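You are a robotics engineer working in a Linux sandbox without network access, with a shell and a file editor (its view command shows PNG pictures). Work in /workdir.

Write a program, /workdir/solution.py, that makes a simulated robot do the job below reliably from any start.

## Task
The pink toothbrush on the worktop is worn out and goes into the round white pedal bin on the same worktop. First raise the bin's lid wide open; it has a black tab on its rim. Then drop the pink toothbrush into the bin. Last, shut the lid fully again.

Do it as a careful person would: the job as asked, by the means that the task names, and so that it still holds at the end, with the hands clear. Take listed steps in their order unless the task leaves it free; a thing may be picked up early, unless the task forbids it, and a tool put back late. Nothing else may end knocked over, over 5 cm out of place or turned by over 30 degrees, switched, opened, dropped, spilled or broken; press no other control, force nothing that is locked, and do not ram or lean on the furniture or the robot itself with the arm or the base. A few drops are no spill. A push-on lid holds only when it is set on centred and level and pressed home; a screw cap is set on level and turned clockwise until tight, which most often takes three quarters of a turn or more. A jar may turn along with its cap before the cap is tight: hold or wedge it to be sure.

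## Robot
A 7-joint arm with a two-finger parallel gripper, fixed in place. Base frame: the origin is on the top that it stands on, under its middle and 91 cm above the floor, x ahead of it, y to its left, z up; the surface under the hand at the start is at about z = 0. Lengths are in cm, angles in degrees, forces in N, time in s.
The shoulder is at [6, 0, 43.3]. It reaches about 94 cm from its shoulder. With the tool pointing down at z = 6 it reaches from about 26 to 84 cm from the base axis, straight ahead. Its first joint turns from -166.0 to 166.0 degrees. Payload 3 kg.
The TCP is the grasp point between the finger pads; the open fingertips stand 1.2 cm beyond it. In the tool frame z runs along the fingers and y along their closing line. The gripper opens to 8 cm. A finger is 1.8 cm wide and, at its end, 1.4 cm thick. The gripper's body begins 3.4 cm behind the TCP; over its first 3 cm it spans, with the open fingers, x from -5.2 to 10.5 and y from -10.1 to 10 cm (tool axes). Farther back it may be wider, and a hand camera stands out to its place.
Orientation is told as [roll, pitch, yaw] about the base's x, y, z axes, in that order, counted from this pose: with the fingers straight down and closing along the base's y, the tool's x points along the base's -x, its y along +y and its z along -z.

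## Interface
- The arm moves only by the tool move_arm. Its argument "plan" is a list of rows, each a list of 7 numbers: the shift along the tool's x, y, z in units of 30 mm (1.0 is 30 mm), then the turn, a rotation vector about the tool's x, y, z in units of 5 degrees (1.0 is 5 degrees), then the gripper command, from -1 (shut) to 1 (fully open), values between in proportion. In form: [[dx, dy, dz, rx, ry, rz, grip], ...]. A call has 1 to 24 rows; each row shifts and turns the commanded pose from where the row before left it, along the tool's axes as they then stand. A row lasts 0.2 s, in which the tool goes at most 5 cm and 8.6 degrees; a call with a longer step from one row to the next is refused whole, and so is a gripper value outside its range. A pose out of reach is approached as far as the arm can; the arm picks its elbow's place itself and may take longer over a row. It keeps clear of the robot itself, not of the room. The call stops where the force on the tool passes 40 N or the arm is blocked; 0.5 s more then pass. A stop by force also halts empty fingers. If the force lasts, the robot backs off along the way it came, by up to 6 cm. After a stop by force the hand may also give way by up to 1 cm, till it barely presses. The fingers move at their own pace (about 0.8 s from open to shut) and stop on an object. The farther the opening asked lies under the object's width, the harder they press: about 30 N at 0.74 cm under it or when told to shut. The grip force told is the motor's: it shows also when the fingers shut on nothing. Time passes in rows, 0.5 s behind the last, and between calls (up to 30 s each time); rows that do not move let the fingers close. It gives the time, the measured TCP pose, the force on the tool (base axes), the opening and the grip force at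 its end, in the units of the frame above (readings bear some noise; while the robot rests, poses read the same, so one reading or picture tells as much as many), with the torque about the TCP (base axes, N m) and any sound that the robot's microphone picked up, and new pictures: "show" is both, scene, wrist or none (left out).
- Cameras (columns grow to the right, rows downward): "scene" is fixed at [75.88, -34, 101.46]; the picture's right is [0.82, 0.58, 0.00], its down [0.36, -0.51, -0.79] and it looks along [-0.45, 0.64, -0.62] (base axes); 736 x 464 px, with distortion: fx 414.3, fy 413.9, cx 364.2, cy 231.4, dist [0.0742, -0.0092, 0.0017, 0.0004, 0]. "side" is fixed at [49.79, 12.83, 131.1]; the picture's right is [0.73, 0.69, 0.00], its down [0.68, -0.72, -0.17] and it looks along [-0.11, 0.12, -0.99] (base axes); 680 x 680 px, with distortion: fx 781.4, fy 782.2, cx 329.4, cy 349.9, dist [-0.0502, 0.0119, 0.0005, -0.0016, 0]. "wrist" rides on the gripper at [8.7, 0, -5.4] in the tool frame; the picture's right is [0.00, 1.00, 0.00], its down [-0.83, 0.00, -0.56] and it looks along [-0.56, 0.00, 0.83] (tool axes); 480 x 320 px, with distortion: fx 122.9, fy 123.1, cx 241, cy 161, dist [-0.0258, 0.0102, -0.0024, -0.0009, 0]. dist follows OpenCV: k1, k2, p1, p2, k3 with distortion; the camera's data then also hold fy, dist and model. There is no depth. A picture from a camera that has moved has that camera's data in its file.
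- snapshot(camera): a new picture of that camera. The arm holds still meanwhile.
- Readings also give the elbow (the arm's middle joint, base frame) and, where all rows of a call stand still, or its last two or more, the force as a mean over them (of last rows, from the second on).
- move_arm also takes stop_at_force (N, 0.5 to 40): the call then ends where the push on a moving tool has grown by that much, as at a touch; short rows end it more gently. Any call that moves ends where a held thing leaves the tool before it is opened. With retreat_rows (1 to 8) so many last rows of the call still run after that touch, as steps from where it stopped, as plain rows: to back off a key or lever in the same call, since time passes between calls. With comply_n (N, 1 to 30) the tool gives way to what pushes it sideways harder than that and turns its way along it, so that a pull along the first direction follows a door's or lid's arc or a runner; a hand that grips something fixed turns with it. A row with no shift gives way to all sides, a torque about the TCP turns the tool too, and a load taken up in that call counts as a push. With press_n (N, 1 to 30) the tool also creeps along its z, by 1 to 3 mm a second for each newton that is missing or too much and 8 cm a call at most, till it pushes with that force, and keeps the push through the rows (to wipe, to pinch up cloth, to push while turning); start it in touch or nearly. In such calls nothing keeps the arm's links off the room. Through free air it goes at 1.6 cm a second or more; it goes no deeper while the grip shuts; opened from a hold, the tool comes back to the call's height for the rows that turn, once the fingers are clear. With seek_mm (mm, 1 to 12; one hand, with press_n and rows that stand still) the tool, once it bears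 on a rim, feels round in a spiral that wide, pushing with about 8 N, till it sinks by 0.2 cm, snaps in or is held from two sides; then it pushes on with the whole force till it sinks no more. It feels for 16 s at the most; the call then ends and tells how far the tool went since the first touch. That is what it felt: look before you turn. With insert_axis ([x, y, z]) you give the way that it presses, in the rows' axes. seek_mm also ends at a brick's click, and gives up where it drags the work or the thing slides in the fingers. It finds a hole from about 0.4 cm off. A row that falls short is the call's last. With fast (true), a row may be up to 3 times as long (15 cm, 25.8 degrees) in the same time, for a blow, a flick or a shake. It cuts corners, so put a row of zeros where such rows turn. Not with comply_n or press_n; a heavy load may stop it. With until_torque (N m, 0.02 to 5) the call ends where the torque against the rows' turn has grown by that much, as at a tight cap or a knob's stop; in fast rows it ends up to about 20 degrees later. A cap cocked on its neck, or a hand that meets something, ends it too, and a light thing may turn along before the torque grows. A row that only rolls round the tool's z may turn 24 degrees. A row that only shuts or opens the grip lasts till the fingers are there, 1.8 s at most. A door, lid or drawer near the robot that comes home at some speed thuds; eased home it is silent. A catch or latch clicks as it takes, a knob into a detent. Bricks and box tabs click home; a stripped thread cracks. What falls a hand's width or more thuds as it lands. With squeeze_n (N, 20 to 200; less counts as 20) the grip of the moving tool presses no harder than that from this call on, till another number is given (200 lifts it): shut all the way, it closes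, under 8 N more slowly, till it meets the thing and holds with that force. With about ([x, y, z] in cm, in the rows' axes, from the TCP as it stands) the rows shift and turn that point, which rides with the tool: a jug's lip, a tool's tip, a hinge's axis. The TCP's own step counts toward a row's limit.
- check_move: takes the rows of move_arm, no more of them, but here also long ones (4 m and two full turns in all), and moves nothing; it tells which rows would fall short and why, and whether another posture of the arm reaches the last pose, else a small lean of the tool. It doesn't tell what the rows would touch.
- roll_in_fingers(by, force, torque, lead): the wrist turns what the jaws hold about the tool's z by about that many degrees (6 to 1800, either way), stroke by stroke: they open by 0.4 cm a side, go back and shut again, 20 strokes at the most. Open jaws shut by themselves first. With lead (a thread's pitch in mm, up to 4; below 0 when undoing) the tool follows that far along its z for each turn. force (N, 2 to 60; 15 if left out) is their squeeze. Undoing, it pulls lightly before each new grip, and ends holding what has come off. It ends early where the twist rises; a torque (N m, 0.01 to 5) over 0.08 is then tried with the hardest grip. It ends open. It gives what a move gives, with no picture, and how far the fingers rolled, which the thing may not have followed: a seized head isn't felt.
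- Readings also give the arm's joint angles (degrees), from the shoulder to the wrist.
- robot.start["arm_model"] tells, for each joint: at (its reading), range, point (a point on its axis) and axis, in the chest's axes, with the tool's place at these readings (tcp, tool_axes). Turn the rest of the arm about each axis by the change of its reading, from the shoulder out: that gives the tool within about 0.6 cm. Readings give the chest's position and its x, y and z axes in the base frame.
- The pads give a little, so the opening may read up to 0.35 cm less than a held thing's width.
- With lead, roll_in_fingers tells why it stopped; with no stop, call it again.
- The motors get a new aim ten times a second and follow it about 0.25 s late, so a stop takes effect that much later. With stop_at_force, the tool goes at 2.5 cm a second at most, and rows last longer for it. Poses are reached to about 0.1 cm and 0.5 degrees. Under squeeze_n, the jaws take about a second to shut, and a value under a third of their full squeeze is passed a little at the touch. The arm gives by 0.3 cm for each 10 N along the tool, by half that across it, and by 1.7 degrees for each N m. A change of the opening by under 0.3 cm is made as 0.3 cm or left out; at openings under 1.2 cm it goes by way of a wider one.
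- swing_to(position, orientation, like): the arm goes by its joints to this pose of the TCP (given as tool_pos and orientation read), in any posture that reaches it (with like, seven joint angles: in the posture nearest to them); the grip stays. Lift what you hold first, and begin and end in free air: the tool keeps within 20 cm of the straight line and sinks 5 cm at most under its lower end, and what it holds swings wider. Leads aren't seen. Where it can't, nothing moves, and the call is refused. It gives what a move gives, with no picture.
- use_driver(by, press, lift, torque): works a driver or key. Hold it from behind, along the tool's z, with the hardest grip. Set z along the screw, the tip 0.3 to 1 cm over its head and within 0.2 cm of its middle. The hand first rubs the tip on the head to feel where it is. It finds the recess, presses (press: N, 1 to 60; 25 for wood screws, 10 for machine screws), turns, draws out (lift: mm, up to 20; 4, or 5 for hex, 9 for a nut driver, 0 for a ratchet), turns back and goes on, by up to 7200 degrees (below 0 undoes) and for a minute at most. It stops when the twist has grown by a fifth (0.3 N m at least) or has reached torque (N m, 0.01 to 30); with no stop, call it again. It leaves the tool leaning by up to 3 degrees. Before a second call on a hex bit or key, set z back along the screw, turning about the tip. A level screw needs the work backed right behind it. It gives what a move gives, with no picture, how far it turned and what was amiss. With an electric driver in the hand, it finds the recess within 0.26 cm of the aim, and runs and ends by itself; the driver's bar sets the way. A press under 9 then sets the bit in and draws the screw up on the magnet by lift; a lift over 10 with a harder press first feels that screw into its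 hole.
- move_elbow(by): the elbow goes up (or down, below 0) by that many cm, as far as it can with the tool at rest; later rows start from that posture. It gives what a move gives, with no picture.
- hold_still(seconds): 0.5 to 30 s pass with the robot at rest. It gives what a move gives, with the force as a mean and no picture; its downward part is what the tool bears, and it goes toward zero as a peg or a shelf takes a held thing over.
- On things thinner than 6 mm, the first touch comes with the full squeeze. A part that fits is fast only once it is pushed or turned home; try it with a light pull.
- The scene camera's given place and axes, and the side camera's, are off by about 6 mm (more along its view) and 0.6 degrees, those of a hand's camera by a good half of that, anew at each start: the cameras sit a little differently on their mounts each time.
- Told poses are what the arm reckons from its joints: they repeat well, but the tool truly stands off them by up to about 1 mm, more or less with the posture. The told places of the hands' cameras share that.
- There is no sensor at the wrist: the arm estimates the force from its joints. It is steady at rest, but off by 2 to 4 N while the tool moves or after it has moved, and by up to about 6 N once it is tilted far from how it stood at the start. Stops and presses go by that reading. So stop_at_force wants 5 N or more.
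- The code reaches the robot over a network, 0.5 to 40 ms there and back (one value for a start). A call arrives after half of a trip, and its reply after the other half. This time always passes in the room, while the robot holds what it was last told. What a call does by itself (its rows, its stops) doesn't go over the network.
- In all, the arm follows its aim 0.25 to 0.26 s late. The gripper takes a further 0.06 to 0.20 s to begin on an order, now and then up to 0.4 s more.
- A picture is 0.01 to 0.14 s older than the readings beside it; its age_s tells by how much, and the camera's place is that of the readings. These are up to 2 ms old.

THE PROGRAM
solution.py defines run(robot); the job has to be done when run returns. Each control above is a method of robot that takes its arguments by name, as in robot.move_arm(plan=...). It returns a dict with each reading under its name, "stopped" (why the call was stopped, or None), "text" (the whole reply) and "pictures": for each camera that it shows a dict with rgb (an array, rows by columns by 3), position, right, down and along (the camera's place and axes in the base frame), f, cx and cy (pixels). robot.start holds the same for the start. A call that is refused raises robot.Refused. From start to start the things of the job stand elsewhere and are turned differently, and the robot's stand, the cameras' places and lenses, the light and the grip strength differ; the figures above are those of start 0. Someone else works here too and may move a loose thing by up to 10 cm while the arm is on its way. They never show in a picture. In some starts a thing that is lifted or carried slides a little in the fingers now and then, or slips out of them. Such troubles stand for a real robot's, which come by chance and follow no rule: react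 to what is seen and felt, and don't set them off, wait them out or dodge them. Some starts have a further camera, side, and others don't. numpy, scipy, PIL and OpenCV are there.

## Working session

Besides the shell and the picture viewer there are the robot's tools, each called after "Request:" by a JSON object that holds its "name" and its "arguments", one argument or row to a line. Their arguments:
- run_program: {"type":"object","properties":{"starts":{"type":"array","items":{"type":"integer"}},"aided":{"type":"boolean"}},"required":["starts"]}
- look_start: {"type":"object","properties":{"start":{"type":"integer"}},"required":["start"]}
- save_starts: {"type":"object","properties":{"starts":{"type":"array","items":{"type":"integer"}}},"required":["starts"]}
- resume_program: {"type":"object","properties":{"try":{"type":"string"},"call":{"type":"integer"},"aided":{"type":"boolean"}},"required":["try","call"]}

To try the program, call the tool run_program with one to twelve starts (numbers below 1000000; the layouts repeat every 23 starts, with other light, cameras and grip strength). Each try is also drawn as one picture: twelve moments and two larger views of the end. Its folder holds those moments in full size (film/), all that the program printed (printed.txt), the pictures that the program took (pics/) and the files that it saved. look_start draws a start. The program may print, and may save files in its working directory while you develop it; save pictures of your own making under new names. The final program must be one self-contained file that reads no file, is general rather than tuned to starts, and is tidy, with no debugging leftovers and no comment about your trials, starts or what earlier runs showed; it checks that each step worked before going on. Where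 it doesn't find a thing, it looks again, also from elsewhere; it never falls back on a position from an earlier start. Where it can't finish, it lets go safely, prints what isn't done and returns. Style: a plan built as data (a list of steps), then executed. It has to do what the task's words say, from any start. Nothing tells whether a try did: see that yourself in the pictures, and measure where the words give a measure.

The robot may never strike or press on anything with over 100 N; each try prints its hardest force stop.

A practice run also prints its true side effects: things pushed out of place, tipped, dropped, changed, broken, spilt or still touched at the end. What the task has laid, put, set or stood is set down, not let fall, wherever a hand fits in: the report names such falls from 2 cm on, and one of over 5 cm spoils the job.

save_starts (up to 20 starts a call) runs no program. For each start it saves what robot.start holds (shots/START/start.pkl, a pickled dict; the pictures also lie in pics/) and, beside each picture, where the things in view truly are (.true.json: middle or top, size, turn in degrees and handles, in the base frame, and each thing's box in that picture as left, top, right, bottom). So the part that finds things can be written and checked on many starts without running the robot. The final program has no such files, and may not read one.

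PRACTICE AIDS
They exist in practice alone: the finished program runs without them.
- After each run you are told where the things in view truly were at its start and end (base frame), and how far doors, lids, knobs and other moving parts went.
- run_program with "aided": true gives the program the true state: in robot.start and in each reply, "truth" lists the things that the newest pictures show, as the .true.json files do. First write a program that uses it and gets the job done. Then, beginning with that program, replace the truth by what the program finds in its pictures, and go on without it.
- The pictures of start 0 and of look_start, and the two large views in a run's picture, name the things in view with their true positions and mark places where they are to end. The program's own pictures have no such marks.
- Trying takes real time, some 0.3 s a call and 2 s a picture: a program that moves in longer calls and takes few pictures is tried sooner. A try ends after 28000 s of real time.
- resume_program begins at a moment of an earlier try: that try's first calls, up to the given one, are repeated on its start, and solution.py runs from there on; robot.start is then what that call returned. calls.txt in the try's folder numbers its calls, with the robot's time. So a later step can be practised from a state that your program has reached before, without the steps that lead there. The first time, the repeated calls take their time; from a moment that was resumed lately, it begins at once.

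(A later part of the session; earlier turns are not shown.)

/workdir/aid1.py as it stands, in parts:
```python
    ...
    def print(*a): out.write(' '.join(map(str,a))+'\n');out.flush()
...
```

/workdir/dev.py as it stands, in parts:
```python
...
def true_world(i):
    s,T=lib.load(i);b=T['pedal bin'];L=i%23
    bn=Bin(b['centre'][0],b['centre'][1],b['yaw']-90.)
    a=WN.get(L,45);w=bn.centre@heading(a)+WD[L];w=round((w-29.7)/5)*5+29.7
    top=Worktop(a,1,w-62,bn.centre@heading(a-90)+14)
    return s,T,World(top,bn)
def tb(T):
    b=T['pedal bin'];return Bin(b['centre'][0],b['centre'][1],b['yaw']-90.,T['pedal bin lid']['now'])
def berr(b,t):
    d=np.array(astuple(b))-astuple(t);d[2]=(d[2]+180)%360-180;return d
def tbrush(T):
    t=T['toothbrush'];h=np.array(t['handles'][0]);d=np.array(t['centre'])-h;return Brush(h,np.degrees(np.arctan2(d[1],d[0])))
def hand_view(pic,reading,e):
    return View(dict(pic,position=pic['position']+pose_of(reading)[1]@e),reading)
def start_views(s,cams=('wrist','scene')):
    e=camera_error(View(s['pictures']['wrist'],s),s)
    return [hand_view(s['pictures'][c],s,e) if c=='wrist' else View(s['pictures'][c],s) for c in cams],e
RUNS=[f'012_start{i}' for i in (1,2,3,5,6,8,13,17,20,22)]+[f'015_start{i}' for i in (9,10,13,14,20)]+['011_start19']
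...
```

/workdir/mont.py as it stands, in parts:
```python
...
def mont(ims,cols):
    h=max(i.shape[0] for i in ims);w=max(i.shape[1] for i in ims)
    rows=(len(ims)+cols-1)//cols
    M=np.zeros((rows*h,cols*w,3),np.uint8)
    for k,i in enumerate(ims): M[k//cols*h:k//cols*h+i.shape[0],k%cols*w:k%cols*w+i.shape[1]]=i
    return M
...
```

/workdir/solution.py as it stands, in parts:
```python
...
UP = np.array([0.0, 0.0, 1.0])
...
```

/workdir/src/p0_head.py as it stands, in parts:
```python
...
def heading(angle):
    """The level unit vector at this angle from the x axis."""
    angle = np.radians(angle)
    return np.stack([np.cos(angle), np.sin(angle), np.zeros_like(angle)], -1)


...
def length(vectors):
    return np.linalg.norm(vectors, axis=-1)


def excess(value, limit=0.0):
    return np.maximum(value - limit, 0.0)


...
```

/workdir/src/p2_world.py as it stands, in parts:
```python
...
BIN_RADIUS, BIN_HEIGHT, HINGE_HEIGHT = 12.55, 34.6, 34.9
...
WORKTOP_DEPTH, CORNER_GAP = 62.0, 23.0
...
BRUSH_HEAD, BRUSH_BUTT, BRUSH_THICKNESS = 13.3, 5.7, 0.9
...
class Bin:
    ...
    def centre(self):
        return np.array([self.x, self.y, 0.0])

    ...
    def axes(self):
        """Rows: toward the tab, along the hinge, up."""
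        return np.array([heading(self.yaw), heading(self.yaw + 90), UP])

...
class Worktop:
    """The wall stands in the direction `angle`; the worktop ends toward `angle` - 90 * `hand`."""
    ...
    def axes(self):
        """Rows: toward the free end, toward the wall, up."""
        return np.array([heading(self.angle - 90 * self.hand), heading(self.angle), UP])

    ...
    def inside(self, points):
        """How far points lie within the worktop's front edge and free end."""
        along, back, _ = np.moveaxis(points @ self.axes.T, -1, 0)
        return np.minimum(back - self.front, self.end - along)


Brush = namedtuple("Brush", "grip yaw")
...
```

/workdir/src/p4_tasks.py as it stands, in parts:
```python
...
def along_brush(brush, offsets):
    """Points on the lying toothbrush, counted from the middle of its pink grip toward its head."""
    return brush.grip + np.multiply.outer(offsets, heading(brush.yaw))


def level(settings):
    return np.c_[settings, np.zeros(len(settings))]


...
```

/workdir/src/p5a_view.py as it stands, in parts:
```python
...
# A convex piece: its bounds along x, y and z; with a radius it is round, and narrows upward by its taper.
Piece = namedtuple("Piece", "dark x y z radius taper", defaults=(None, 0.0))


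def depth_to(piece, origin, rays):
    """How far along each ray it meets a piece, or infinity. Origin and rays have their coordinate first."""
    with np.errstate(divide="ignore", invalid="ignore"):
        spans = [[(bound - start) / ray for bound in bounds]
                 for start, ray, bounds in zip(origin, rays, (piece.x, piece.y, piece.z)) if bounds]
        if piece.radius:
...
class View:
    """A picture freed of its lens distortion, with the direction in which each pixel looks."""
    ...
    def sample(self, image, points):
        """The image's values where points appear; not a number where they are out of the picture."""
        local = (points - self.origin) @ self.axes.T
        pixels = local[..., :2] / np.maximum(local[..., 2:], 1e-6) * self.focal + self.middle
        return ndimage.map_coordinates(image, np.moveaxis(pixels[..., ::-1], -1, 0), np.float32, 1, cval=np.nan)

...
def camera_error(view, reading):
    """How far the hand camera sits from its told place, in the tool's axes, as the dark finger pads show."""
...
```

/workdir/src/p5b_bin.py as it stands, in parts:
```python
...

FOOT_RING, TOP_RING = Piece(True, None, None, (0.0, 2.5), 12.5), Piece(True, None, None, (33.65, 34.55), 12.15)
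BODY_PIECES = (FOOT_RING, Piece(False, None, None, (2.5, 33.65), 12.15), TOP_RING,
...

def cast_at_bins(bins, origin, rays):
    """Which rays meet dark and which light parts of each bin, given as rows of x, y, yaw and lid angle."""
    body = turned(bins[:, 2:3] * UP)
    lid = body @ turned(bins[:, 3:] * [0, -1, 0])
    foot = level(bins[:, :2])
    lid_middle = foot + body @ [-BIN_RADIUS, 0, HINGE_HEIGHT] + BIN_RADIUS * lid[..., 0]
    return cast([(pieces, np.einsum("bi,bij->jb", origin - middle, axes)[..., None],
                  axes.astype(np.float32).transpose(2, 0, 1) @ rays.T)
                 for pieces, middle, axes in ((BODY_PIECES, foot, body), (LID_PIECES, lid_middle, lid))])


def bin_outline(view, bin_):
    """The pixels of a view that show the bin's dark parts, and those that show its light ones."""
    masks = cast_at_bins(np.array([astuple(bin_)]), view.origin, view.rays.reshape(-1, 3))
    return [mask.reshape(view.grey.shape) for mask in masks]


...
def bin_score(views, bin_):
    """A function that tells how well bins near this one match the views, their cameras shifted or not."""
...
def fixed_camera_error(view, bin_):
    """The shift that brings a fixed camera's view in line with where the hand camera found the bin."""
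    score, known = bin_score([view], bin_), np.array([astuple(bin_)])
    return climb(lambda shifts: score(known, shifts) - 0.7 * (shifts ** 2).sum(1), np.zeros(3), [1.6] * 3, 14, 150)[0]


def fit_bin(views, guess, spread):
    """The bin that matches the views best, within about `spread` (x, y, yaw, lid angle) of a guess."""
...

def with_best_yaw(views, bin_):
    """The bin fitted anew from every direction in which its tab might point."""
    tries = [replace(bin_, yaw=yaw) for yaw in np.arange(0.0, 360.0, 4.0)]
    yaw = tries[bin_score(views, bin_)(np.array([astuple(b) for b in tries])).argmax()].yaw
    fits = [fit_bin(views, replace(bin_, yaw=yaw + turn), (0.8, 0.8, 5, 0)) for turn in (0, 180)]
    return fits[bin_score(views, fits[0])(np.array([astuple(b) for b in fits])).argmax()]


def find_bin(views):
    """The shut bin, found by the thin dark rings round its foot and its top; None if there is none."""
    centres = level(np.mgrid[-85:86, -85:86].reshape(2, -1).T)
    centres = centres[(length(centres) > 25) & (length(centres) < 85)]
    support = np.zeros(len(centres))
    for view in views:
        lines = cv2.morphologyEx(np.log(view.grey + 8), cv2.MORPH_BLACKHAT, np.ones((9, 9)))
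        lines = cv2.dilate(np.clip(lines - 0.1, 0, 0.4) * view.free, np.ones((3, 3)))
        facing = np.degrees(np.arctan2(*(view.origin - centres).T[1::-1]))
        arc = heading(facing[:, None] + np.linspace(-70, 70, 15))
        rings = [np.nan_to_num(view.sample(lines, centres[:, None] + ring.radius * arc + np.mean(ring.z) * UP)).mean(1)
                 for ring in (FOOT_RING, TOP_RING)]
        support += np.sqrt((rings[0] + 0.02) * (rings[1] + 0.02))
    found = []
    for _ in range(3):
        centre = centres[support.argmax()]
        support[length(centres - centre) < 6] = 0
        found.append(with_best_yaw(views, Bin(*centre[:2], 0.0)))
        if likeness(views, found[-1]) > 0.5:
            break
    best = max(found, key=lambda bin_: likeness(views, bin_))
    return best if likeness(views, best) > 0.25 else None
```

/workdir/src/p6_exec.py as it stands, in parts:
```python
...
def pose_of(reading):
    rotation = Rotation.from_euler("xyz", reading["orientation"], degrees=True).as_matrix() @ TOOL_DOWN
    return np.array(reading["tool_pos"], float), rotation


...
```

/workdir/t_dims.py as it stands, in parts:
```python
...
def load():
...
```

```bash
cd /workdir; python - <<'E'
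p='/workdir/src/p5b_bin.py';s=open(p).read()
a=s.index('FOOT_RING, TOP_RING =');b=s.index('def cast_at_bins')
s=s[:a]+'''FOOT_RING, TOP_RING = drum(DARK, 12.52, (0.0, 2.55)), drum(DARK, 12.22, (33.7, 34.6))
BODY_PIECES = (FOOT_RING, TOP_RING,
               drum(LIGHT, 12.2, (2.55, 34.7)),  # wall
               drum(DARK, 11.8, (34.0, 34.72)),  # mouth
               Piece(DARK, (12.0, 17.4), (-4.6, 4.6), (3.5, 3.8)),  # pedal
               Piece(DARK, (-12.58, -11.0), (-3.45, 3.45), (31.9, 35.72)))  # hinge
LID_PIECES = (drum(LIGHT, 12.43, (-0.15, 0.88)),  # rim
              drum(LIGHT, 14.1, (0.88, 3.9), 51.0),  # dome
              Piece(DARK, (11.0, 14.3), (-3.55, 3.55), (0.22, 0.62)))  # tab


'''+s[b:]
a=s.index('def with_best_yaw');b=s.index('def find_bin')
s=s[:a]+'''def with_best_yaw(views, bin_):
    """The bin fitted anew from the likeliest directions in which its tab might point."""
    bin_ = fit_bin(views, bin_, (0.8, 0.8, 0, 0))
    score, yaws = bin_score(views, bin_), np.arange(0.0, 360.0, 4.0)
    scores = score(np.array([astuple(replace(bin_, yaw=yaw)) for yaw in yaws]))
    peaks = np.flatnonzero(scores == ndimage.maximum_filter1d(scores, 11, mode="wrap"))
    best = yaws[peaks[np.argsort(-scores[peaks])[:2]]]
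    fits = [fit_bin(views, replace(bin_, yaw=yaw), (0.6, 0.6, 5, 0)) for yaw in (*best, best[0] + 180)]
    return fits[score(np.array([astuple(fit) for fit in fits])).argmax()]


'''+s[b:]
open(p,'w').write(s)
p='/workdir/src/p5a_view.py';s=open(p).read()
s=s.replace('''defaults=(None, 0.0))

''','''defaults=(None, 0.0))
DARK, LIGHT = True, False


def drum(dark, radius, z, taper=0.0):
    return Piece(dark, None, None, z, radius, taper)

''',1).replace('Piece(True,','Piece(DARK,')
open(p,'w').write(s)
E
cat > src/p5c_top.py <<'E'


# ---------------------------------------------------------------- finding the worktop and what lies on it

def unhidden(view, bin_):
    """The pixels of a view in which neither the robot nor the bin is in the way."""
    return view.free & ~ndimage.binary_dilation(np.any(bin_outline(view, bin_), 0), iterations=3)


def level_grid(middle, half, cell, height):
    """Points on a level square; the first index runs along x and the second along y."""
    steps = np.arange(-half, half + cell / 2, cell)
    return np.dstack([*np.meshgrid(middle[0] + steps, middle[1] + steps, indexing="ij"),
                      np.full((len(steps),) * 2, height)])


def brightness_steps(view, bin_):
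    """Where the picture, laid flat at the worktop's height, changes in brightness, and how fast."""
    grid = level_grid(bin_.centre / 2, 75, 0.5, 0.0)
    light = view.sample(np.where(unhidden(view, bin_), np.log(view.grey + 8), np.nan), grid)
    slopes = 2 * np.dstack([ndimage.gaussian_filter(light, 1.2, order, truncate=3) for order in ((1, 0), (0, 1))])
    marked = length(slopes) > 0.012
    return grid[marked], level(slopes[marked])


def find_worktop(views, bin_):
    """The worktop, found by the two long square edges within which it is lighter than what lies beyond."""
    points, slopes = (np.concatenate(part) for part in zip(*(brightness_steps(view, bin_) for view in views)))

    def strongest_edge(inward, low, high, chosen=slice(None)):
        rise = excess(slopes[chosen] @ inward, 3 * abs(slopes[chosen] @ np.cross(inward, UP)))
        votes, offsets = np.histogram(points[chosen] @ inward, max(int(4 * (high - low)), 1), (low, max(high, low)),
                                      weights=rise / (rise + 0.04))
        votes = ndimage.gaussian_filter1d(votes, 2.5, mode="constant")
        return votes.max(), offsets[votes.argmax()] + 0.125

    def rated(angle):
        back, hand = heading(angle), 1 if bin_.centre @ heading(angle - 90) > 0 else -1
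        along = heading(angle - 90 * hand)
        nearest_wall = max(25.0, bin_.centre @ back + BIN_RADIUS - 4)
        front_votes, front = strongest_edge(back, nearest_wall - WORKTOP_DEPTH, min(-5.0, bin_.centre @ back - 10))
        beside = abs(points @ back - front - WORKTOP_DEPTH / 2) < WORKTOP_DEPTH / 2
        end_votes, end = strongest_edge(-along, -bin_.centre @ along - 45, -bin_.centre @ along - 8, beside)
        return front_votes ** 0.5 + end_votes ** 0.5, Worktop(angle, hand, front, -end)

    rough = max(map(rated, np.arange(0.0, 360.0, 1.5)), key=lambda found: found[0])[1]
    return max(map(rated, rough.angle + np.arange(-1.5, 1.6, 0.25)), key=lambda found: found[0])
E
cat > t_top.py <<'E'
from dev import *
D=[]
for i in range(int(sys.argv[1]),int(sys.argv[2])):
    s,T,w=true_world(i);V,e=start_views(s);b=find_bin(V);t=time.time();sc,top=find_worktop(V,b);d=berr(b,w.bin)
    da=(top.angle-w.top.angle+180)%360-180;dw=(top.wall-w.bin.centre@top.axes[1])-(w.top.wall-w.bin.centre@w.top.axes[1]);en=top.end-w.bin.centre@top.axes[0]
    D.append([i%23,da,dw,en,sc,time.time()-t])
    if abs(da)>1.5 or abs(dw)>2 or abs(d[2])>5: print(i,d,'%.1f %.1f %.1f sc %.1f'%(da,dw,en,sc),flush=True)
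D=np.array(D);print(np.median(abs(D),0),D.min(0));np.save(f'/tmp/top{sys.argv[1]}.npy',D)
E
python t_top.py 0 50 & python t_top.py 50 100 > /tmp/o2; wait; cat /tmp/o2; python -c "
import numpy as np
np.set_printoptions(precision=1,suppress=True)
D=np.r_[np.load('/tmp/top0.npy'),np.load('/tmp/top50.npy')]
for L in range(23): print(L,D[D[:,0]==L,2],D[D[:,0]==L,3])"
```

```text
20 [-0.6 -0.8 -0.7  0. ] 0.0 -11.6 17.2 sc 8.4
32 [-1.3 -0.9  0.2  0. ] 0.0 -2.1 11.6 sc 12.2
[10.   0.5  0.3 16.7 13.2  0.4] [  0.   -1.5 -11.6   9.5   6.7   0.3]
73 [-1.5 -1.9 -0.2  0. ] 0.0 -2.4 19.7 sc 12.7
77 [0.3 1.4 0.3 0. ] -172.0 41.5 12.3 sc 7.9
94 [ 1.5 -0.5 -0.8  0. ] -177.2 39.7 15.9 sc 8.5
95 [ 0.7 -2.3  0.1  0. ] -4.5 0.3 17.3 sc 8.4
[10.   0.2  0.3 17.4 13.4  0.4] [   0.  -177.2   -2.4   10.5    7.9    0.3]
0 [-0.3 -0.2 -0.1 -0.5 -0.3] [16.3 14.8 14.8 15.8 16.5]
1 [-0.4  0.4  0.1  0.6 -0.2] [12.2 11.  10.7 11.6 12.3]
2 [ 0.4 -0.5  0.4  0.1 39.7] [16.5 15.8 15.3 16.6 15.9]
3 [ 0.1  0.3 -0.3  0.1  0.3] [13.8 14.3 13.5 12.3 17.3]
4 [-0.2 -1.5  0.  -2.4 -0.4] [19.5 19.2 19.1 19.7 19.2]
5 [-0.4 -0.8  0.8 -0.3  0. ] [24.4 23.7 24.2 23.6 24.1]
6 [ 0.1 -0.2  0.2  0.1  0.2] [18.9 16.9 18.2 17.7 22. ]
7 [ 0.1 -0.2 -0.8 -0.7  0.5] [18.9 19.  19.3 19.5 18. ]
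8 [-1.6 -0.2  1.9 41.5] [18.  17.4 18.6 12.3]
9 [ 0.4 -2.1 -0.4  0.3] [12.  11.6 11.8 11.6]
10 [ 0.6  0.6  0.7 -0.6] [15.6 20.5 15.1 14.8]
11 [-1.1 -0.7 -0.3 -0.2] [13.9 13.2 14.4 13.1]
12 [-0.6  0.1 -0.5  0.1] [25.3 24.7 25.4 26.3]
13 [-0.3 -0.2 -0.6  0. ] [17.2 17.9 17.7 17.3]
14 [ 0.   0.1 -0.1 -0.4] [15.8 15.7 16.8 16.8]
15 [-0.2 -0.7 -0.1 -0.3] [15.4 13.  13.  12.2]
16 [ 0.8  0.  -0.1 -0.2] [18.4 17.  18.4 17.4]
17 [-0.1  0.1 -0.3  0.5] [20.7 18.5 18.6 19.7]
18 [-0.1  0.4  0.2 -0.2] [28.2 25.4 25.5 26.3]
19 [ 0.  -0.3 -0.2  0.3] [20.  18.7 19.4 18.8]
20 [-11.6  -1.1   0.3  -0.6] [17.2 17.2 16.5 17.7]
21 [ 0.2 -0.5  0.5 -0.4] [ 9.5 10.5 12.4 10.5]
22 [ 0.1  1.7 -0.2 -0.4] [14.  14.5 14.7 14. ]
```

```bash
cd /workdir; cat > /tmp/c.py <<'E'
import sys;sys.path.insert(0,'/workdir')
from dev import *
ims=[]
for i in (20,77,94,95):
    s,T,w=true_world(i);V,e=start_views(s)
    for v in V:
        g=level_grid(w.bin.centre/2,75,.5,0.);m=unhidden(v,w.bin)
        im=np.nan_to_num(np.dstack([v.sample(v.rgb[...,k]*(.6+.4*m),g) for k in(2,1,0)])).clip(0,255).astype(np.uint8)
        P,S=brightness_steps(v,w.bin);im2=np.full_like(im,128);ij=np.round((P-g[0,0])[:,:2]*2).astype(int)
        im2[ij[:,0],ij[:,1]]=np.clip(128+np.c_[S@w.top.axes[0],S@w.top.axes[1],S@w.top.axes[1]]*2000,0,255)
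        ims+=[cv2.resize(x,None,fx=1.55,fy=1.55) for x in(im,im2)]
cv2.imwrite('/tmp/a.png',lib.mont(ims,4))
E
python /tmp/c.py
```

```text
(no output)
```

View /tmp/a.png

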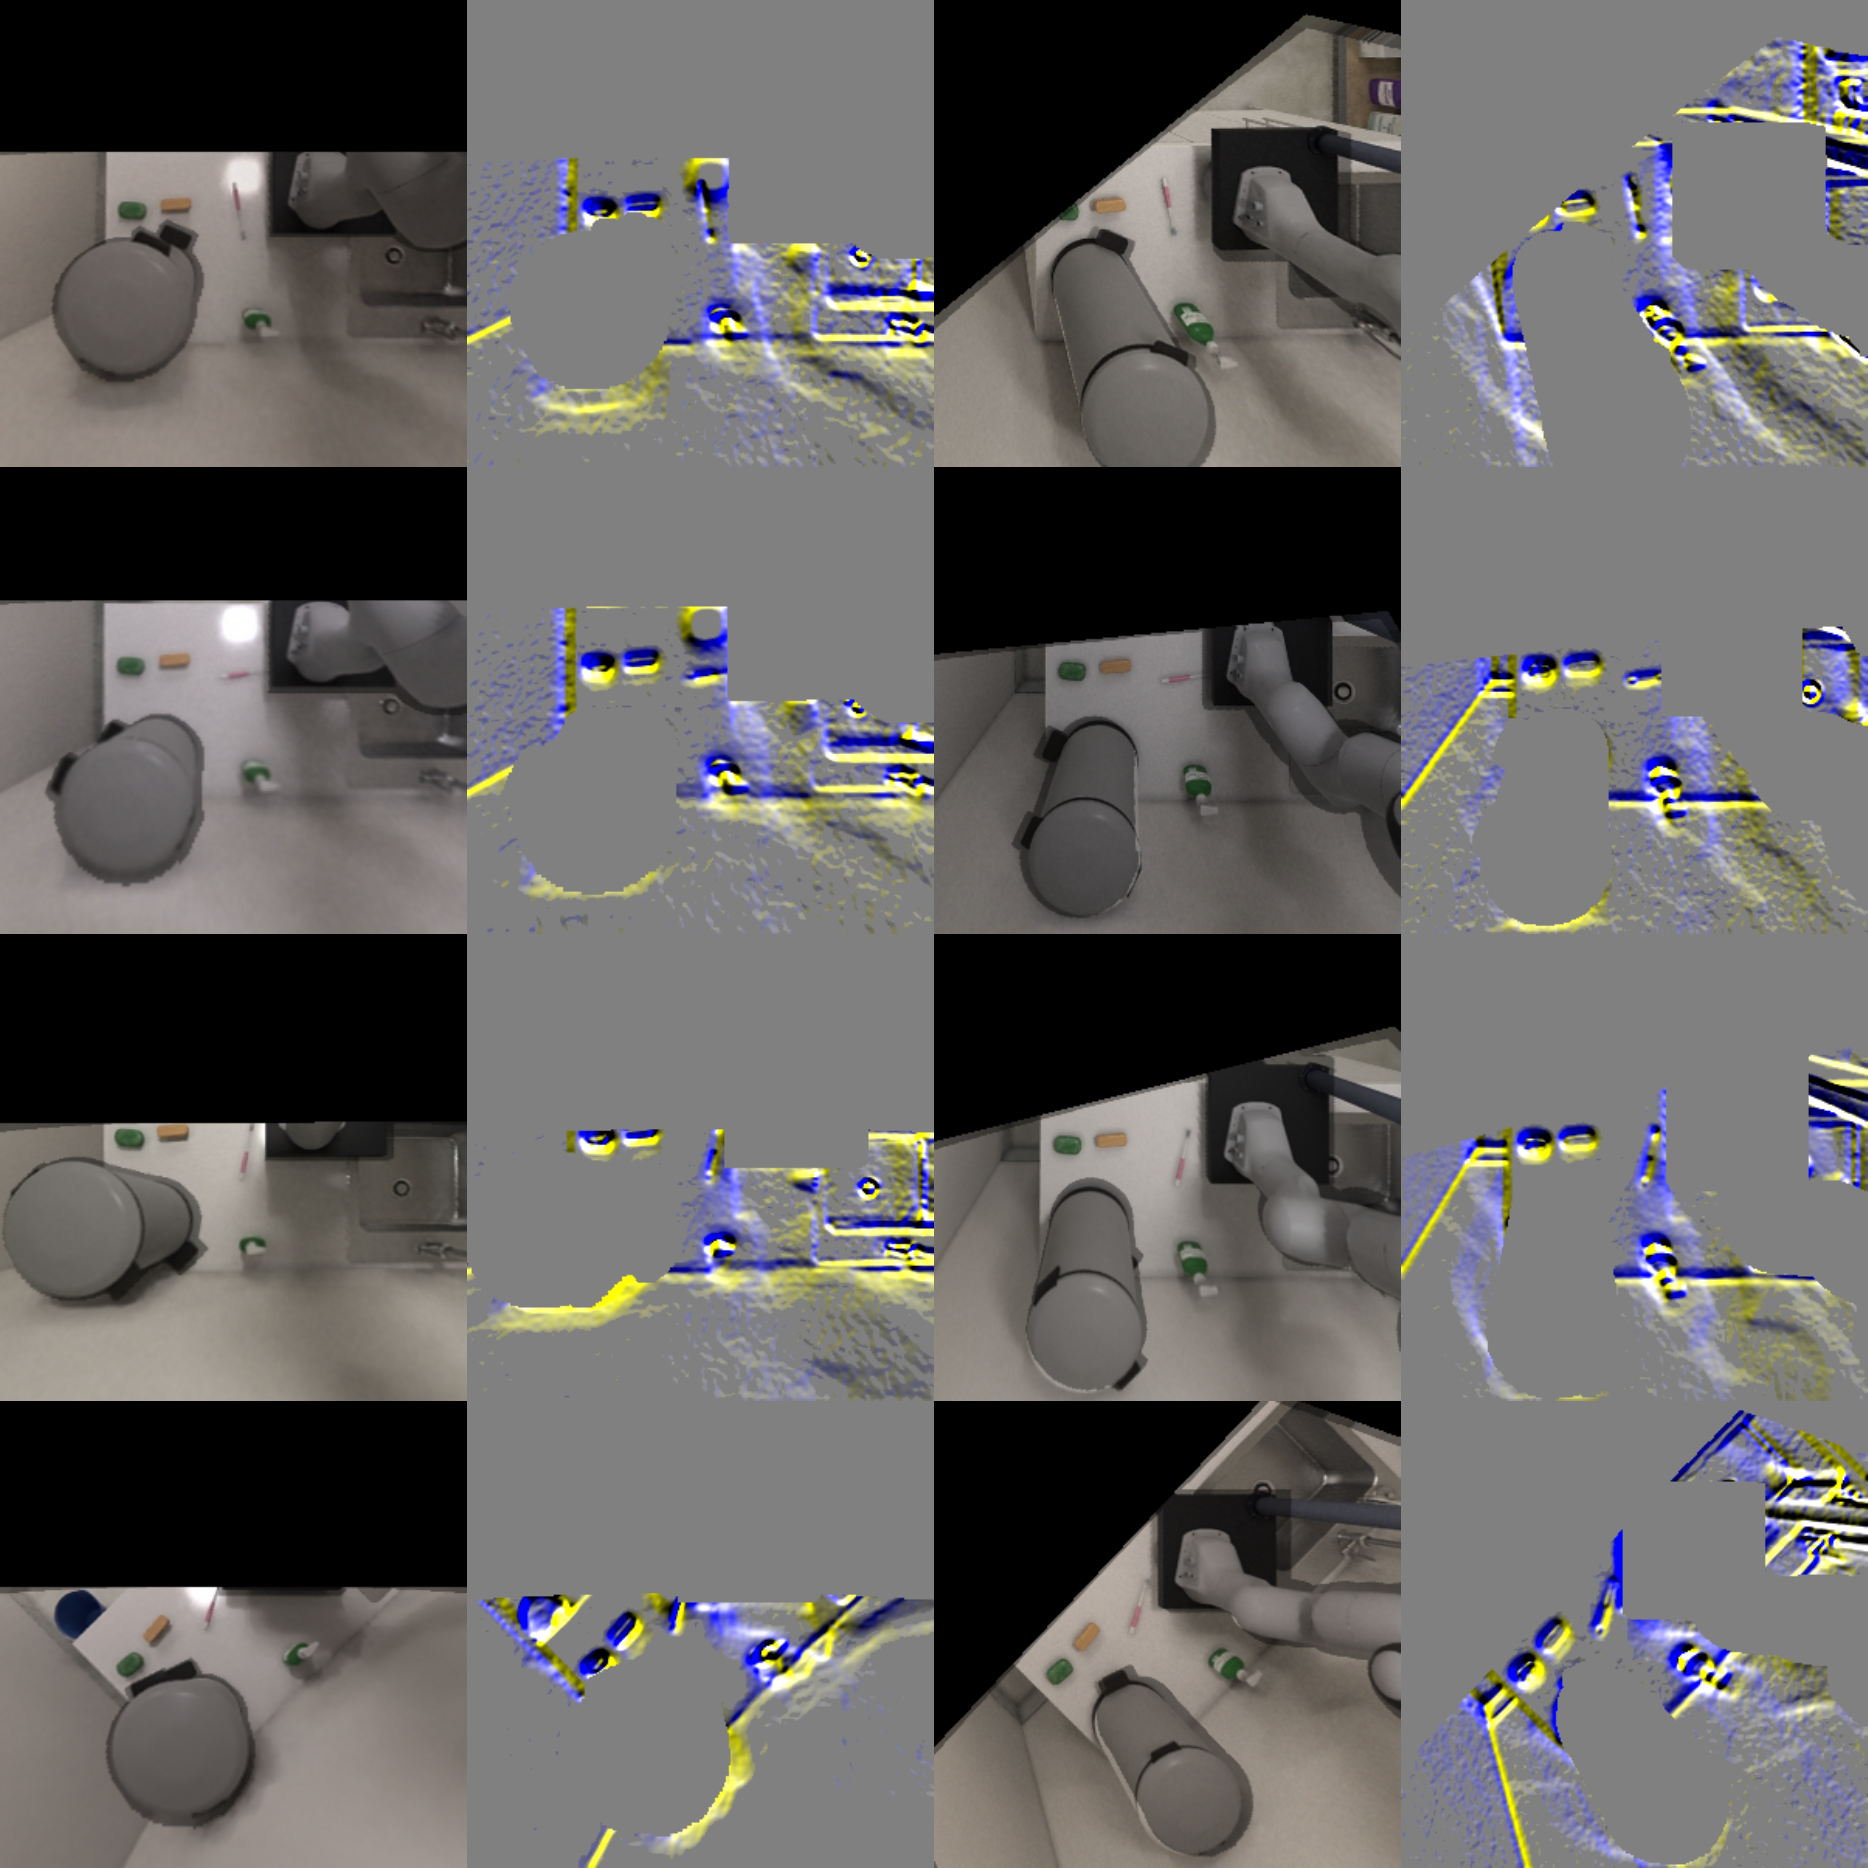

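```bash
cd /workdir; python - <<'E'
p='/workdir/src/p5c_top.py';s=open(p).read()
a=s.index('def find_worktop')
s=s[:a]+'''def find_worktop(views, bin_):
    """How well the worktop shows, and where it is: it is lighter than what lies beyond its front edge
    and its free end, and a dark crease runs along the wall."""
    points, slopes = (np.concatenate(part) for part in zip(*(brightness_steps(view, bin_) for view in views)))

    def rises(toward, offsets, chosen):
        """About what length of edge grows lighter in this direction at each of the offsets."""
        rise = excess(slopes[chosen] @ toward, 3 * abs(slopes[chosen] @ np.cross(toward, UP)))
        votes = np.histogram(points[chosen] @ toward, 1000, (-125, 125), weights=rise / (rise + 0.04))[0]
        return np.interp(offsets, np.arange(1000) / 4 - 124.875, ndimage.gaussian_filter1d(votes, 2.5))

    def rated(angle):
        back, hand = heading(angle), 1 if bin_.centre @ heading(angle - 90) > 0 else -1
        along = heading(angle - 90 * hand)
        walls, ends = np.arange(24, 60, 0.25), bin_.centre @ along + np.arange(8, 45, 0.25)
        near = points @ along > -10
        crease = np.sqrt(rises(-back, 1 - walls, near) * rises(back, walls + 1, near))
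        wall_votes = ((rises(back, walls - WORKTOP_DEPTH, slice(None)) + 1.5 * crease)
                      * (abs(walls - bin_.centre @ back - 30) < 22))
        wall = walls[wall_votes.argmax()]
        end_votes = rises(-along, -ends, abs(points @ back - wall + WORKTOP_DEPTH / 2) < WORKTOP_DEPTH / 2)
        return (wall_votes.max() + 0.5 * end_votes.max(),
                Worktop(angle, hand, wall - WORKTOP_DEPTH, ends[end_votes.argmax()]))

    rough = max(map(rated, np.arange(0.0, 360.0, 1.5)), key=lambda found: found[0])[1]
    return max(map(rated, rough.angle + np.arange(-1.5, 1.6, 0.25)), key=lambda found: found[0])
'''
open(p,'w').write(s)
E
cat > mkbins.py <<'E'
from dev import *
B={}
for i in range(int(sys.argv[1]),100,2):
    s,T=lib.load(i);V,e=start_views(s);B[i]=(astuple(find_bin(V)),e)
pickle.dump(B,open(f'/tmp/bins{sys.argv[1]}.pkl','wb'))
E
python mkbins.py 0 & python mkbins.py 1; wait
cat > t_top.py <<'E'
from dev import *
B={**pickle.load(open('/tmp/bins0.pkl','rb')),**pickle.load(open('/tmp/bins1.pkl','rb'))};D=[]
for i in range(int(sys.argv[1]),100,2):
    s,T,w=true_world(i);b=Bin(*B[i][0]);V=[hand_view(s['pictures']['wrist'],s,B[i][1]),View(s['pictures']['scene'],s)];t=time.time();sc,top=find_worktop(V,b);d=berr(b,w.bin)
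    da=(top.angle-w.top.angle+180)%360-180;dw=(top.wall-w.bin.centre@top.axes[1])-(w.top.wall-w.bin.centre@w.top.axes[1]);en=top.end-w.bin.centre@top.axes[0]
    D.append([i%23,da,dw,en,sc,time.time()-t])
    if abs(da)>1.5 or abs(dw)>1.5 or abs(d[2])>5 or sc<45: print(i,d,'%.1f %.1f %.1f sc %.1f'%(da,dw,en,sc),flush=True)
D=np.array(D);print(np.median(abs(D),0),D.min(0))
E
python t_top.py 0 & python t_top.py 1 > /tmp/o2; wait; cat /tmp/o2
```

```text
6 [-0.7  1.1  9.7  0. ] -0.8 0.5 18.8 sc 92.4
8 [1.1 0.  0.7 0. ] 1.5 3.1 17.0 sc 23.8
20 [-0.6 -0.9  0.8  0. ] -0.8 -12.8 17.7 sc 32.2
24 [-0.6 -0.1 -0.9  0. ] 0.8 0.5 11.1 sc 43.8
32 [-1.3 -1.   0.4  0. ] 0.2 -1.7 11.5 sc 63.0
48 [ 0.   0.8 -0.2  0. ] 1.5 1.6 15.2 sc 42.4
52 [ 0.2  1.3 -1.4  0. ] -1.8 0.0 18.4 sc 103.1
54 [ 1.3 -1.2  0.3  0. ] -1.0 1.2 19.0 sc 38.0
94 [ 1.6 -0.5 -1.2  0. ] 0.2 2.5 16.8 sc 35.9
[10.   0.5  0.3 17.  85.8  1.1] [  0.   -1.8 -12.8  10.6  23.8   0.8]
45 [-1.2 -1.1 -0.6  0. ] 1.8 1.1 13.3 sc 35.5
47 [-0.4 -0.1 -0.9  0. ] 0.2 0.0 11.1 sc 32.3
73 [-1.5 -1.9 -0.9  0. ] -0.2 -2.6 19.6 sc 66.2
77 [0.3 1.4 0.4 0. ] -0.5 0.9 18.1 sc 37.5
95 [ 0.5 -2.2  0.6  0. ] -0.8 -0.4 16.4 sc 41.6
[10.   0.5  0.3 16.9 85.7  1.1] [ 0.  -1.5 -2.6  9.5 32.3  0.8]
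```

```bash
cd /workdir; sed -i 's/abs(walls - bin_.centre @ back - 30) < 22/abs(walls - bin_.centre @ back - 30) < 20/' src/p5c_top.py; cat > mkviews.py <<'E'
from dev import *
OUT=[]
for run in RUNS+['015_start1','015_start4','015_start6','015_start17']:
    if not os.path.exists(f'runs/{run}/log.pkl'): continue
    s,T=lib.load(int(run.split('start')[1]));e=camera_error(View(s['pictures']['wrist'],s),s)
    for x in pickle.load(open(f'runs/{run}/log.pkl','rb')):
        if x['tag'] in('survey','prepick','prepick2','predrag','dragged','slipped'):
            for cam,p in x['pics'].items():
                if cam=='wrist': p=dict(p,position=p['position']+pose_of(x['reading'])[1]@e)
                OUT.append((run,x['tag'],cam,p,x['reading'],x['truth']))
pickle.dump(OUT,open('/tmp/views.pkl','wb'));print(len(OUT))
E
python mkviews.py; cat > /tmp/c.py <<'E'
import sys;sys.path.insert(0,'/workdir')
from dev import *
ims=[]
for run,tag,cam,p,r,T in pickle.load(open('/tmp/views.pkl','rb'))[:96]:
    v=View(p,r);br=tbrush(T);a,b=np.meshgrid(np.arange(-16,16,1/14),np.arange(-3,3,1/14))
    g=br.grip*[1,1,0]+.6*UP+a[...,None]*heading(br.yaw)+b[...,None]*heading(br.yaw+90)
    im=np.nan_to_num(np.dstack([v.sample(v.rgb[...,k]*(.6+.4*v.free),g) for k in(2,1,0)])).clip(0,255).astype(np.uint8)
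    cv2.putText(im,run[9:]+tag+cam[0],(2,14),0,.5,(0,0,255),1)
    for x in (-4,0,4): cv2.line(im,(224+x*14,70),(224+x*14,84),(255,0,0),1)
    ims.append(np.pad(im,((1,1),(1,1),(0,0))))
cv2.imwrite('/tmp/a.png',lib.mont(ims,4)[:1800])
E
python /tmp/c.py
```

```text
63
```

View /tmp/a.png

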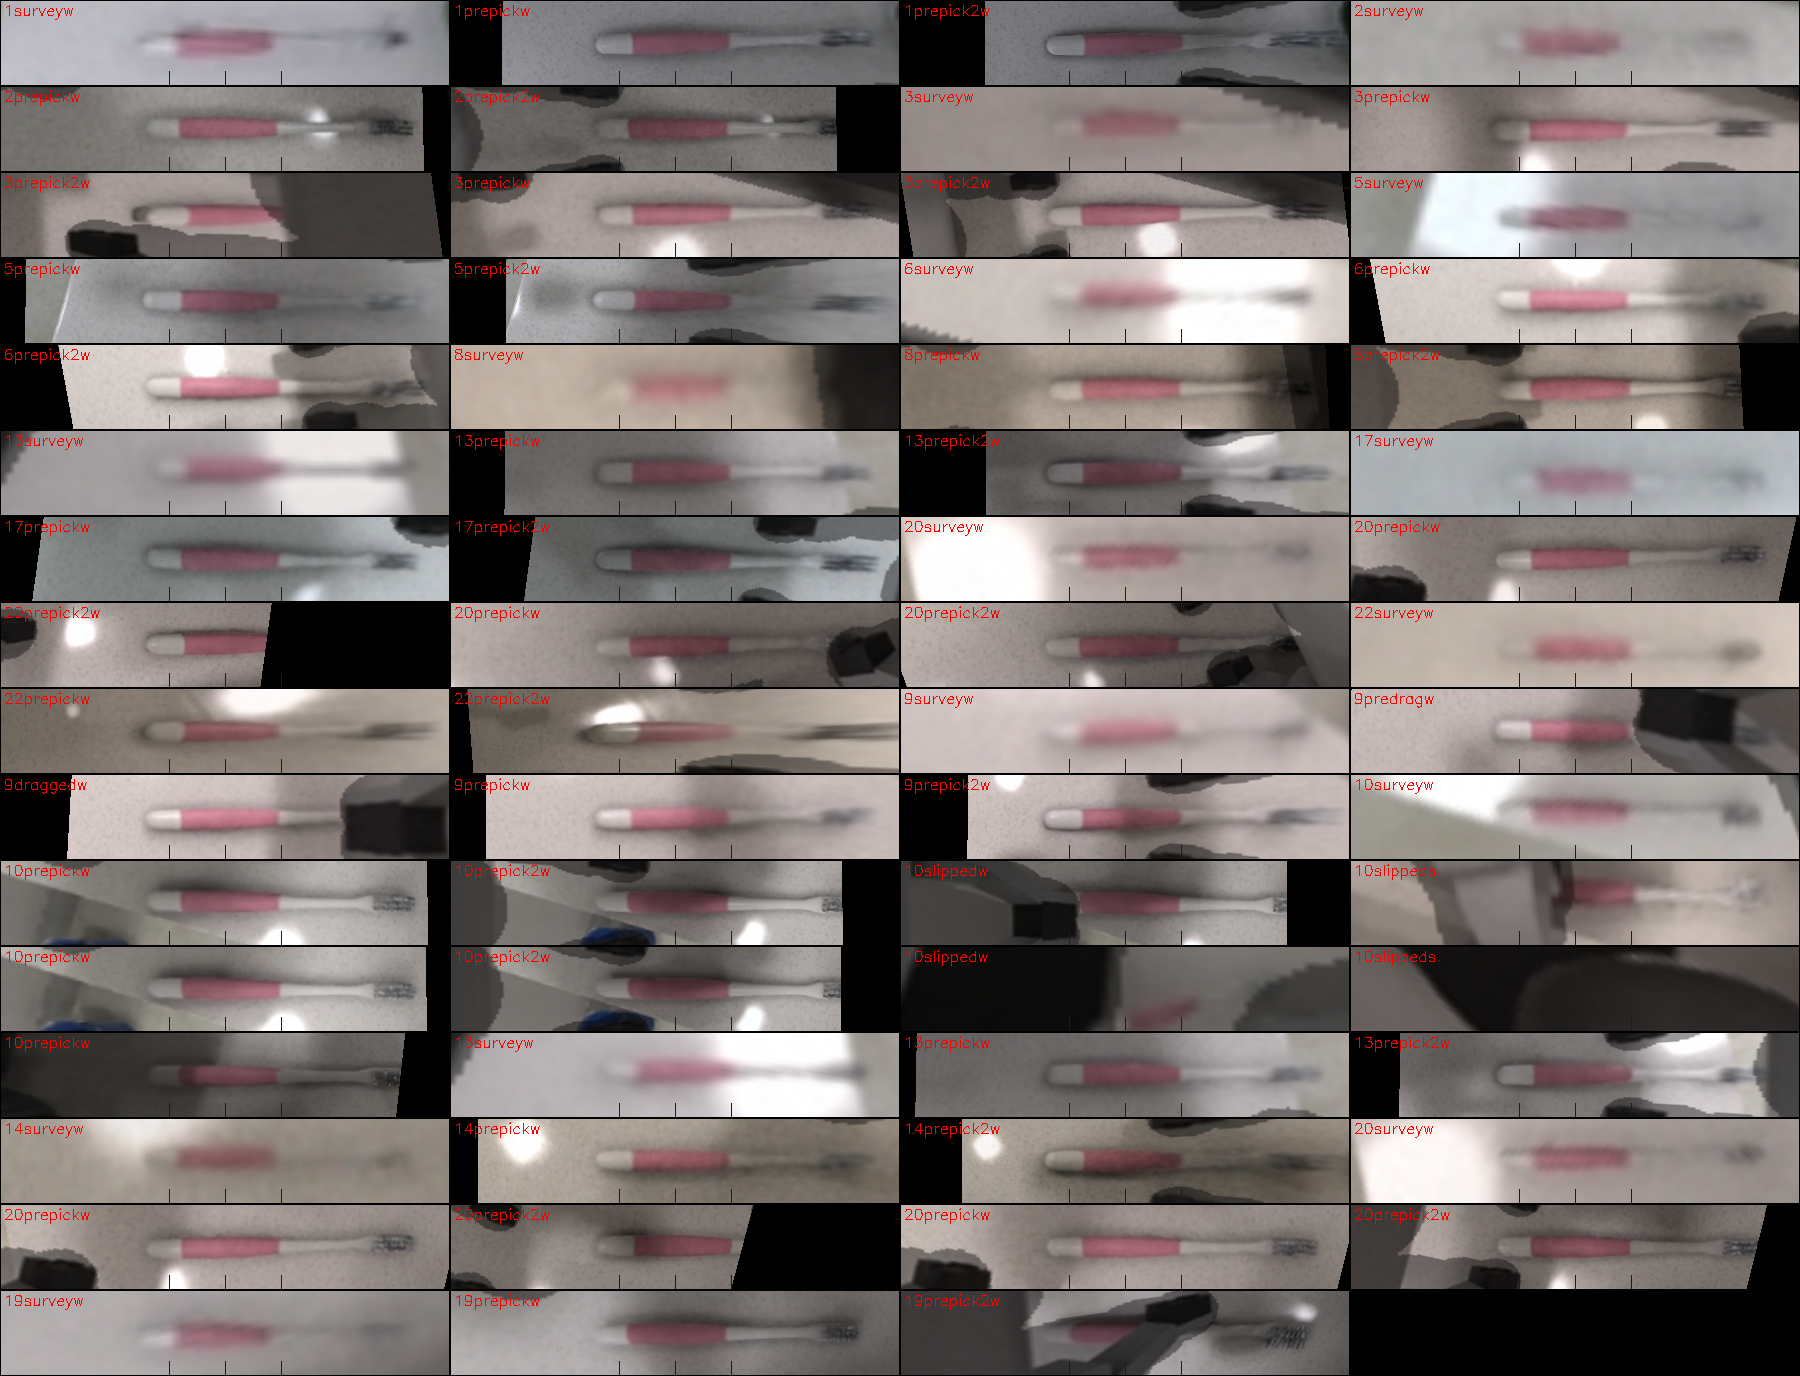

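```bash
cd /workdir; cat >> src/p5c_top.py <<'E'


def tints(view):
    """How much redder and how much bluer than green each pixel is, the picture's colour cast taken out."""
    logs = np.log(cv2.GaussianBlur(view.rgb.clip(0, 255), (0, 0), 0.7) + 15)
    chroma = logs[..., ::2] - logs[..., 1:2]
    usual = np.median(chroma[view.grey > np.median(view.grey)], 0)
    return np.moveaxis(chroma - usual * np.minimum(view.grey / 60, 1)[..., None], -1, 0)


def pinkness(view):
    red, blue = tints(view)
    return excess(red, 1.2 * abs(blue - 0.28 * red))


# The toothbrush as one view shows it: how pink it is, how sure the side of its head, and how far the camera.
Sighting = namedtuple("Sighting", "brush pink head distance")


def sight_brush(view, world):
    """The pink grip lying on the worktop, with the side on which the neck and bristles show; or None."""
    clear = unhidden(view, world.bin)
    pink = np.where(clear, pinkness(view), np.nan)
    grid = level_grid(world.bin.centre / 2, 60, 0.3, BRUSH_THICKNESS * 0.7)
    on_top = (world.top.inside(grid) > -4) & (grid @ world.top.axes[1] < world.top.wall + 2)
    flat_pink = np.nan_to_num(view.sample(pink, grid)) * on_top
    standing_out = ndimage.gaussian_filter(flat_pink, 3) - ndimage.gaussian_filter(flat_pink, 12)
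    around = length(grid - grid.reshape(-1, 3)[standing_out.argmax()]) < 7
    weights = excess(flat_pink[around], 0.4 * flat_pink[around].max())
    if np.count_nonzero(weights) < 20:
        return None
    middle = np.average(grid[around], 0, weights)
    spreads, directions = np.linalg.eigh(np.cov(grid[around, :2].T, aweights=weights))
    yaw = np.degrees(np.arctan2(*directions[::-1, 1]))

    along, across = np.arange(-16, 16.01, 0.1), np.arange(-2.4, 2.41, 0.15)
    strip = middle + along[:, None, None] * heading(yaw) + across[:, None] * heading(yaw + 90)
    profile = view.sample(pink, strip[:, abs(across) < 0.4]).mean(1)
    strength = np.percentile(np.nan_to_num(profile[abs(along) < GRIP_LENGTH / 2]), 70)
    if strength < 0.1 or spreads[1] < 2.5 * spreads[0]:
        return None
    votes = np.nan_to_num(np.minimum(profile / strength, 1) - 0.5)
    shift = along[ndimage.uniform_filter1d(votes, int(10 * GRIP_LENGTH)).argmax()]

    light = ndimage.gaussian_filter(view.sample(np.log(view.grey.clip(0) + 8), strip), (4, 0.5))
    ridge = (ndimage.grey_closing(light, (1, 17)) - ndimage.grey_opening(light, (1, 17)))[:, abs(across) < 1].max(1)
    ridge = np.where(view.sample(1.0 * clear, strip).min(1) > 0.9, np.minimum(ridge, 0.25), 0.06)
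    head = ridge[abs(along - shift - 10) < 3].mean() - ridge[abs(along - shift + 10) < 3].mean()
    brush = Brush(middle + shift * heading(yaw), yaw if head > 0 else yaw + 180)
    return Sighting(brush, strength, abs(head), length(middle - view.origin))
E
sed -i 's/^BRUSH_HEAD, BRUSH_BUTT, BRUSH_THICKNESS = .*/BRUSH_HEAD, BRUSH_BUTT, BRUSH_THICKNESS, GRIP_LENGTH = 13.0, 6.0, 0.9, 7.0/' src/p2_world.py
sed -i 's/return Brush(h,np.degrees/return Brush(h+.3*d\/length(d),np.degrees/' dev.py
cat > t_brush.py <<'E'
from dev import *
np.set_printoptions(precision=2)
def ev(name,v,w,T,D):
    t=time.time();g=sight_brush(v,w);t=time.time()-t;br=tbrush(T)
    if g is None:
        vis=np.nan_to_num(v.sample(1.*unhidden(v,w.bin),along_brush(br,np.linspace(-3.5,3.5,8)))).mean()
        if vis>.4: print(name,'missed vis %.1f'%vis)
        return
    d=g.brush.grip-br.grip;e=[d@heading(br.yaw),d@heading(br.yaw+90),(g.brush.yaw-br.yaw+90)%180-90];flip=abs((g.brush.yaw-br.yaw+180)%360-180)>90
    D.append([*e,g.pink,g.head,t])
    if flip or length(e[:2])>(.5+.025*g.distance) or abs(e[2])>6: print(name,np.array(e),'FLIP'*int(flip),'pink %.2f head %.3f d %.0f'%g[1:])
if sys.argv[1]=='0':
    D=[]
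    for run,tag,cam,p,r,T in pickle.load(open('/tmp/views.pkl','rb')):
        w=true_world(int(run.split('start')[1]))[2];w.bin=tb(T)
        if 'prepick' in tag or tag=='survey' or 1: ev(run+tag+cam,View(p,r),w,T,D)
    print(np.median(D,0),np.percentile(np.abs(D),90,0),np.min(np.abs(D),0))
B={**pickle.load(open('/tmp/bins0.pkl','rb')),**pickle.load(open('/tmp/bins1.pkl','rb'))}
for cam in (('wrist',),('scene',))[int(sys.argv[1])]:
    D=[]
    for i in range(100):
        s,T,w=true_world(i);v=hand_view(s['pictures'][cam],s,B[i][1]) if cam=='wrist' else View(s['pictures'][cam],s)
        if cam=='scene': v.origin+=fixed_camera_error(v,w.bin)
        ev(f'{i}{cam}',v,w,T,D)
    print(cam,len(D),np.median(D,0),np.percentile(np.abs(D),90,0),np.min(np.abs(D),0))
E
python t_brush.py 0 & python t_brush.py 1 > /tmp/o2; wait; cat /tmp/o2
```

```text
012_start1prepickwrist [ 0.16 -0.07 -1.95] FLIP pink 0.34 head nan d 17
012_start1prepick2wrist [ 0.35  0.01 -1.4 ] FLIP pink 0.33 head nan d 11
012_start2prepickwrist [-0.09 -0.11 -0.02] FLIP pink 0.33 head nan d 17
012_start2prepick2wrist [-0.1  -0.06 -0.09] FLIP pink 0.34 head nan d 12
012_start3prepick2wrist [ 0.69 -0.06  0.03] FLIP pink 0.31 head 0.003 d 22
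012_start3prepick2wrist [ 0.08 -0.11 -1.55] FLIP pink 0.31 head 0.000 d 12
012_start8prepick2wrist [ 0.08  0.06 -0.81] FLIP pink 0.32 head nan d 12
012_start17prepickwrist [ 0.07 -0.01  0.66] FLIP pink 0.35 head nan d 17
012_start17prepick2wrist [0.08 0.07 0.84] FLIP pink 0.34 head nan d 11
012_start20prepick2wrist [ 0.24 -0.16 -1.07] FLIP pink 0.33 head 0.060 d 14
012_start22prepick2wrist [ 0.37  0.18 -1.33] FLIP pink 0.22 head 0.018 d 16
015_start10prepickwrist [ 0.06 -0.18  0.88] FLIP pink 0.31 head nan d 17
015_start10prepick2wrist [-0.12 -0.09  0.96] FLIP pink 0.30 head nan d 12
015_start10slippedwrist [ 0.09 -0.05  0.91] FLIP pink 0.30 head nan d 12
015_start10prepickwrist [ 0.14 -0.07  0.97] FLIP pink 0.31 head nan d 17
015_start10prepick2wrist [-0.03 -0.07  0.8 ] FLIP pink 0.31 head nan d 11
015_start10slippedwrist [  1.2    2.19 -17.88] FLIP pink 0.20 head 0.000 d 60
015_start10prepickwrist [-0.01  0.05  0.87] FLIP pink 0.32 head nan d 17
[ 0.05 -0.03 -0.09  0.31   nan  0.04] [0.35 0.3  1.55 0.34  nan 0.04] [0.01 0.   0.02 0.18  nan 0.04]
33wrist missed vis 1.0
52wrist missed vis 1.0
62wrist missed vis 0.8
79wrist missed vis 1.0
86wrist [-0.11 -0.29  1.24] FLIP pink 0.18 head nan d 82
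94wrist [-0.44  0.85  0.46] FLIP pink 0.20 head nan d 85
98wrist [ 0.16 -0.16 -8.38]  pink 0.12 head 0.030 d 94
wrist 88 [-0.02  0.02 -0.47  0.2    nan  0.04] [0.58 0.64 1.82 0.25  nan 0.04] [0.01 0.   0.02 0.1   nan 0.04]
27scene [-0.06 -0.53  0.05] FLIP pink 0.26 head 0.002 d 110
scene 100 [-0.06  0.05 -0.12  0.27  0.16  0.06] [0.5  0.51 1.5  0.29 0.22 0.06] [0.   0.   0.01 0.23 0.   0.05]
```

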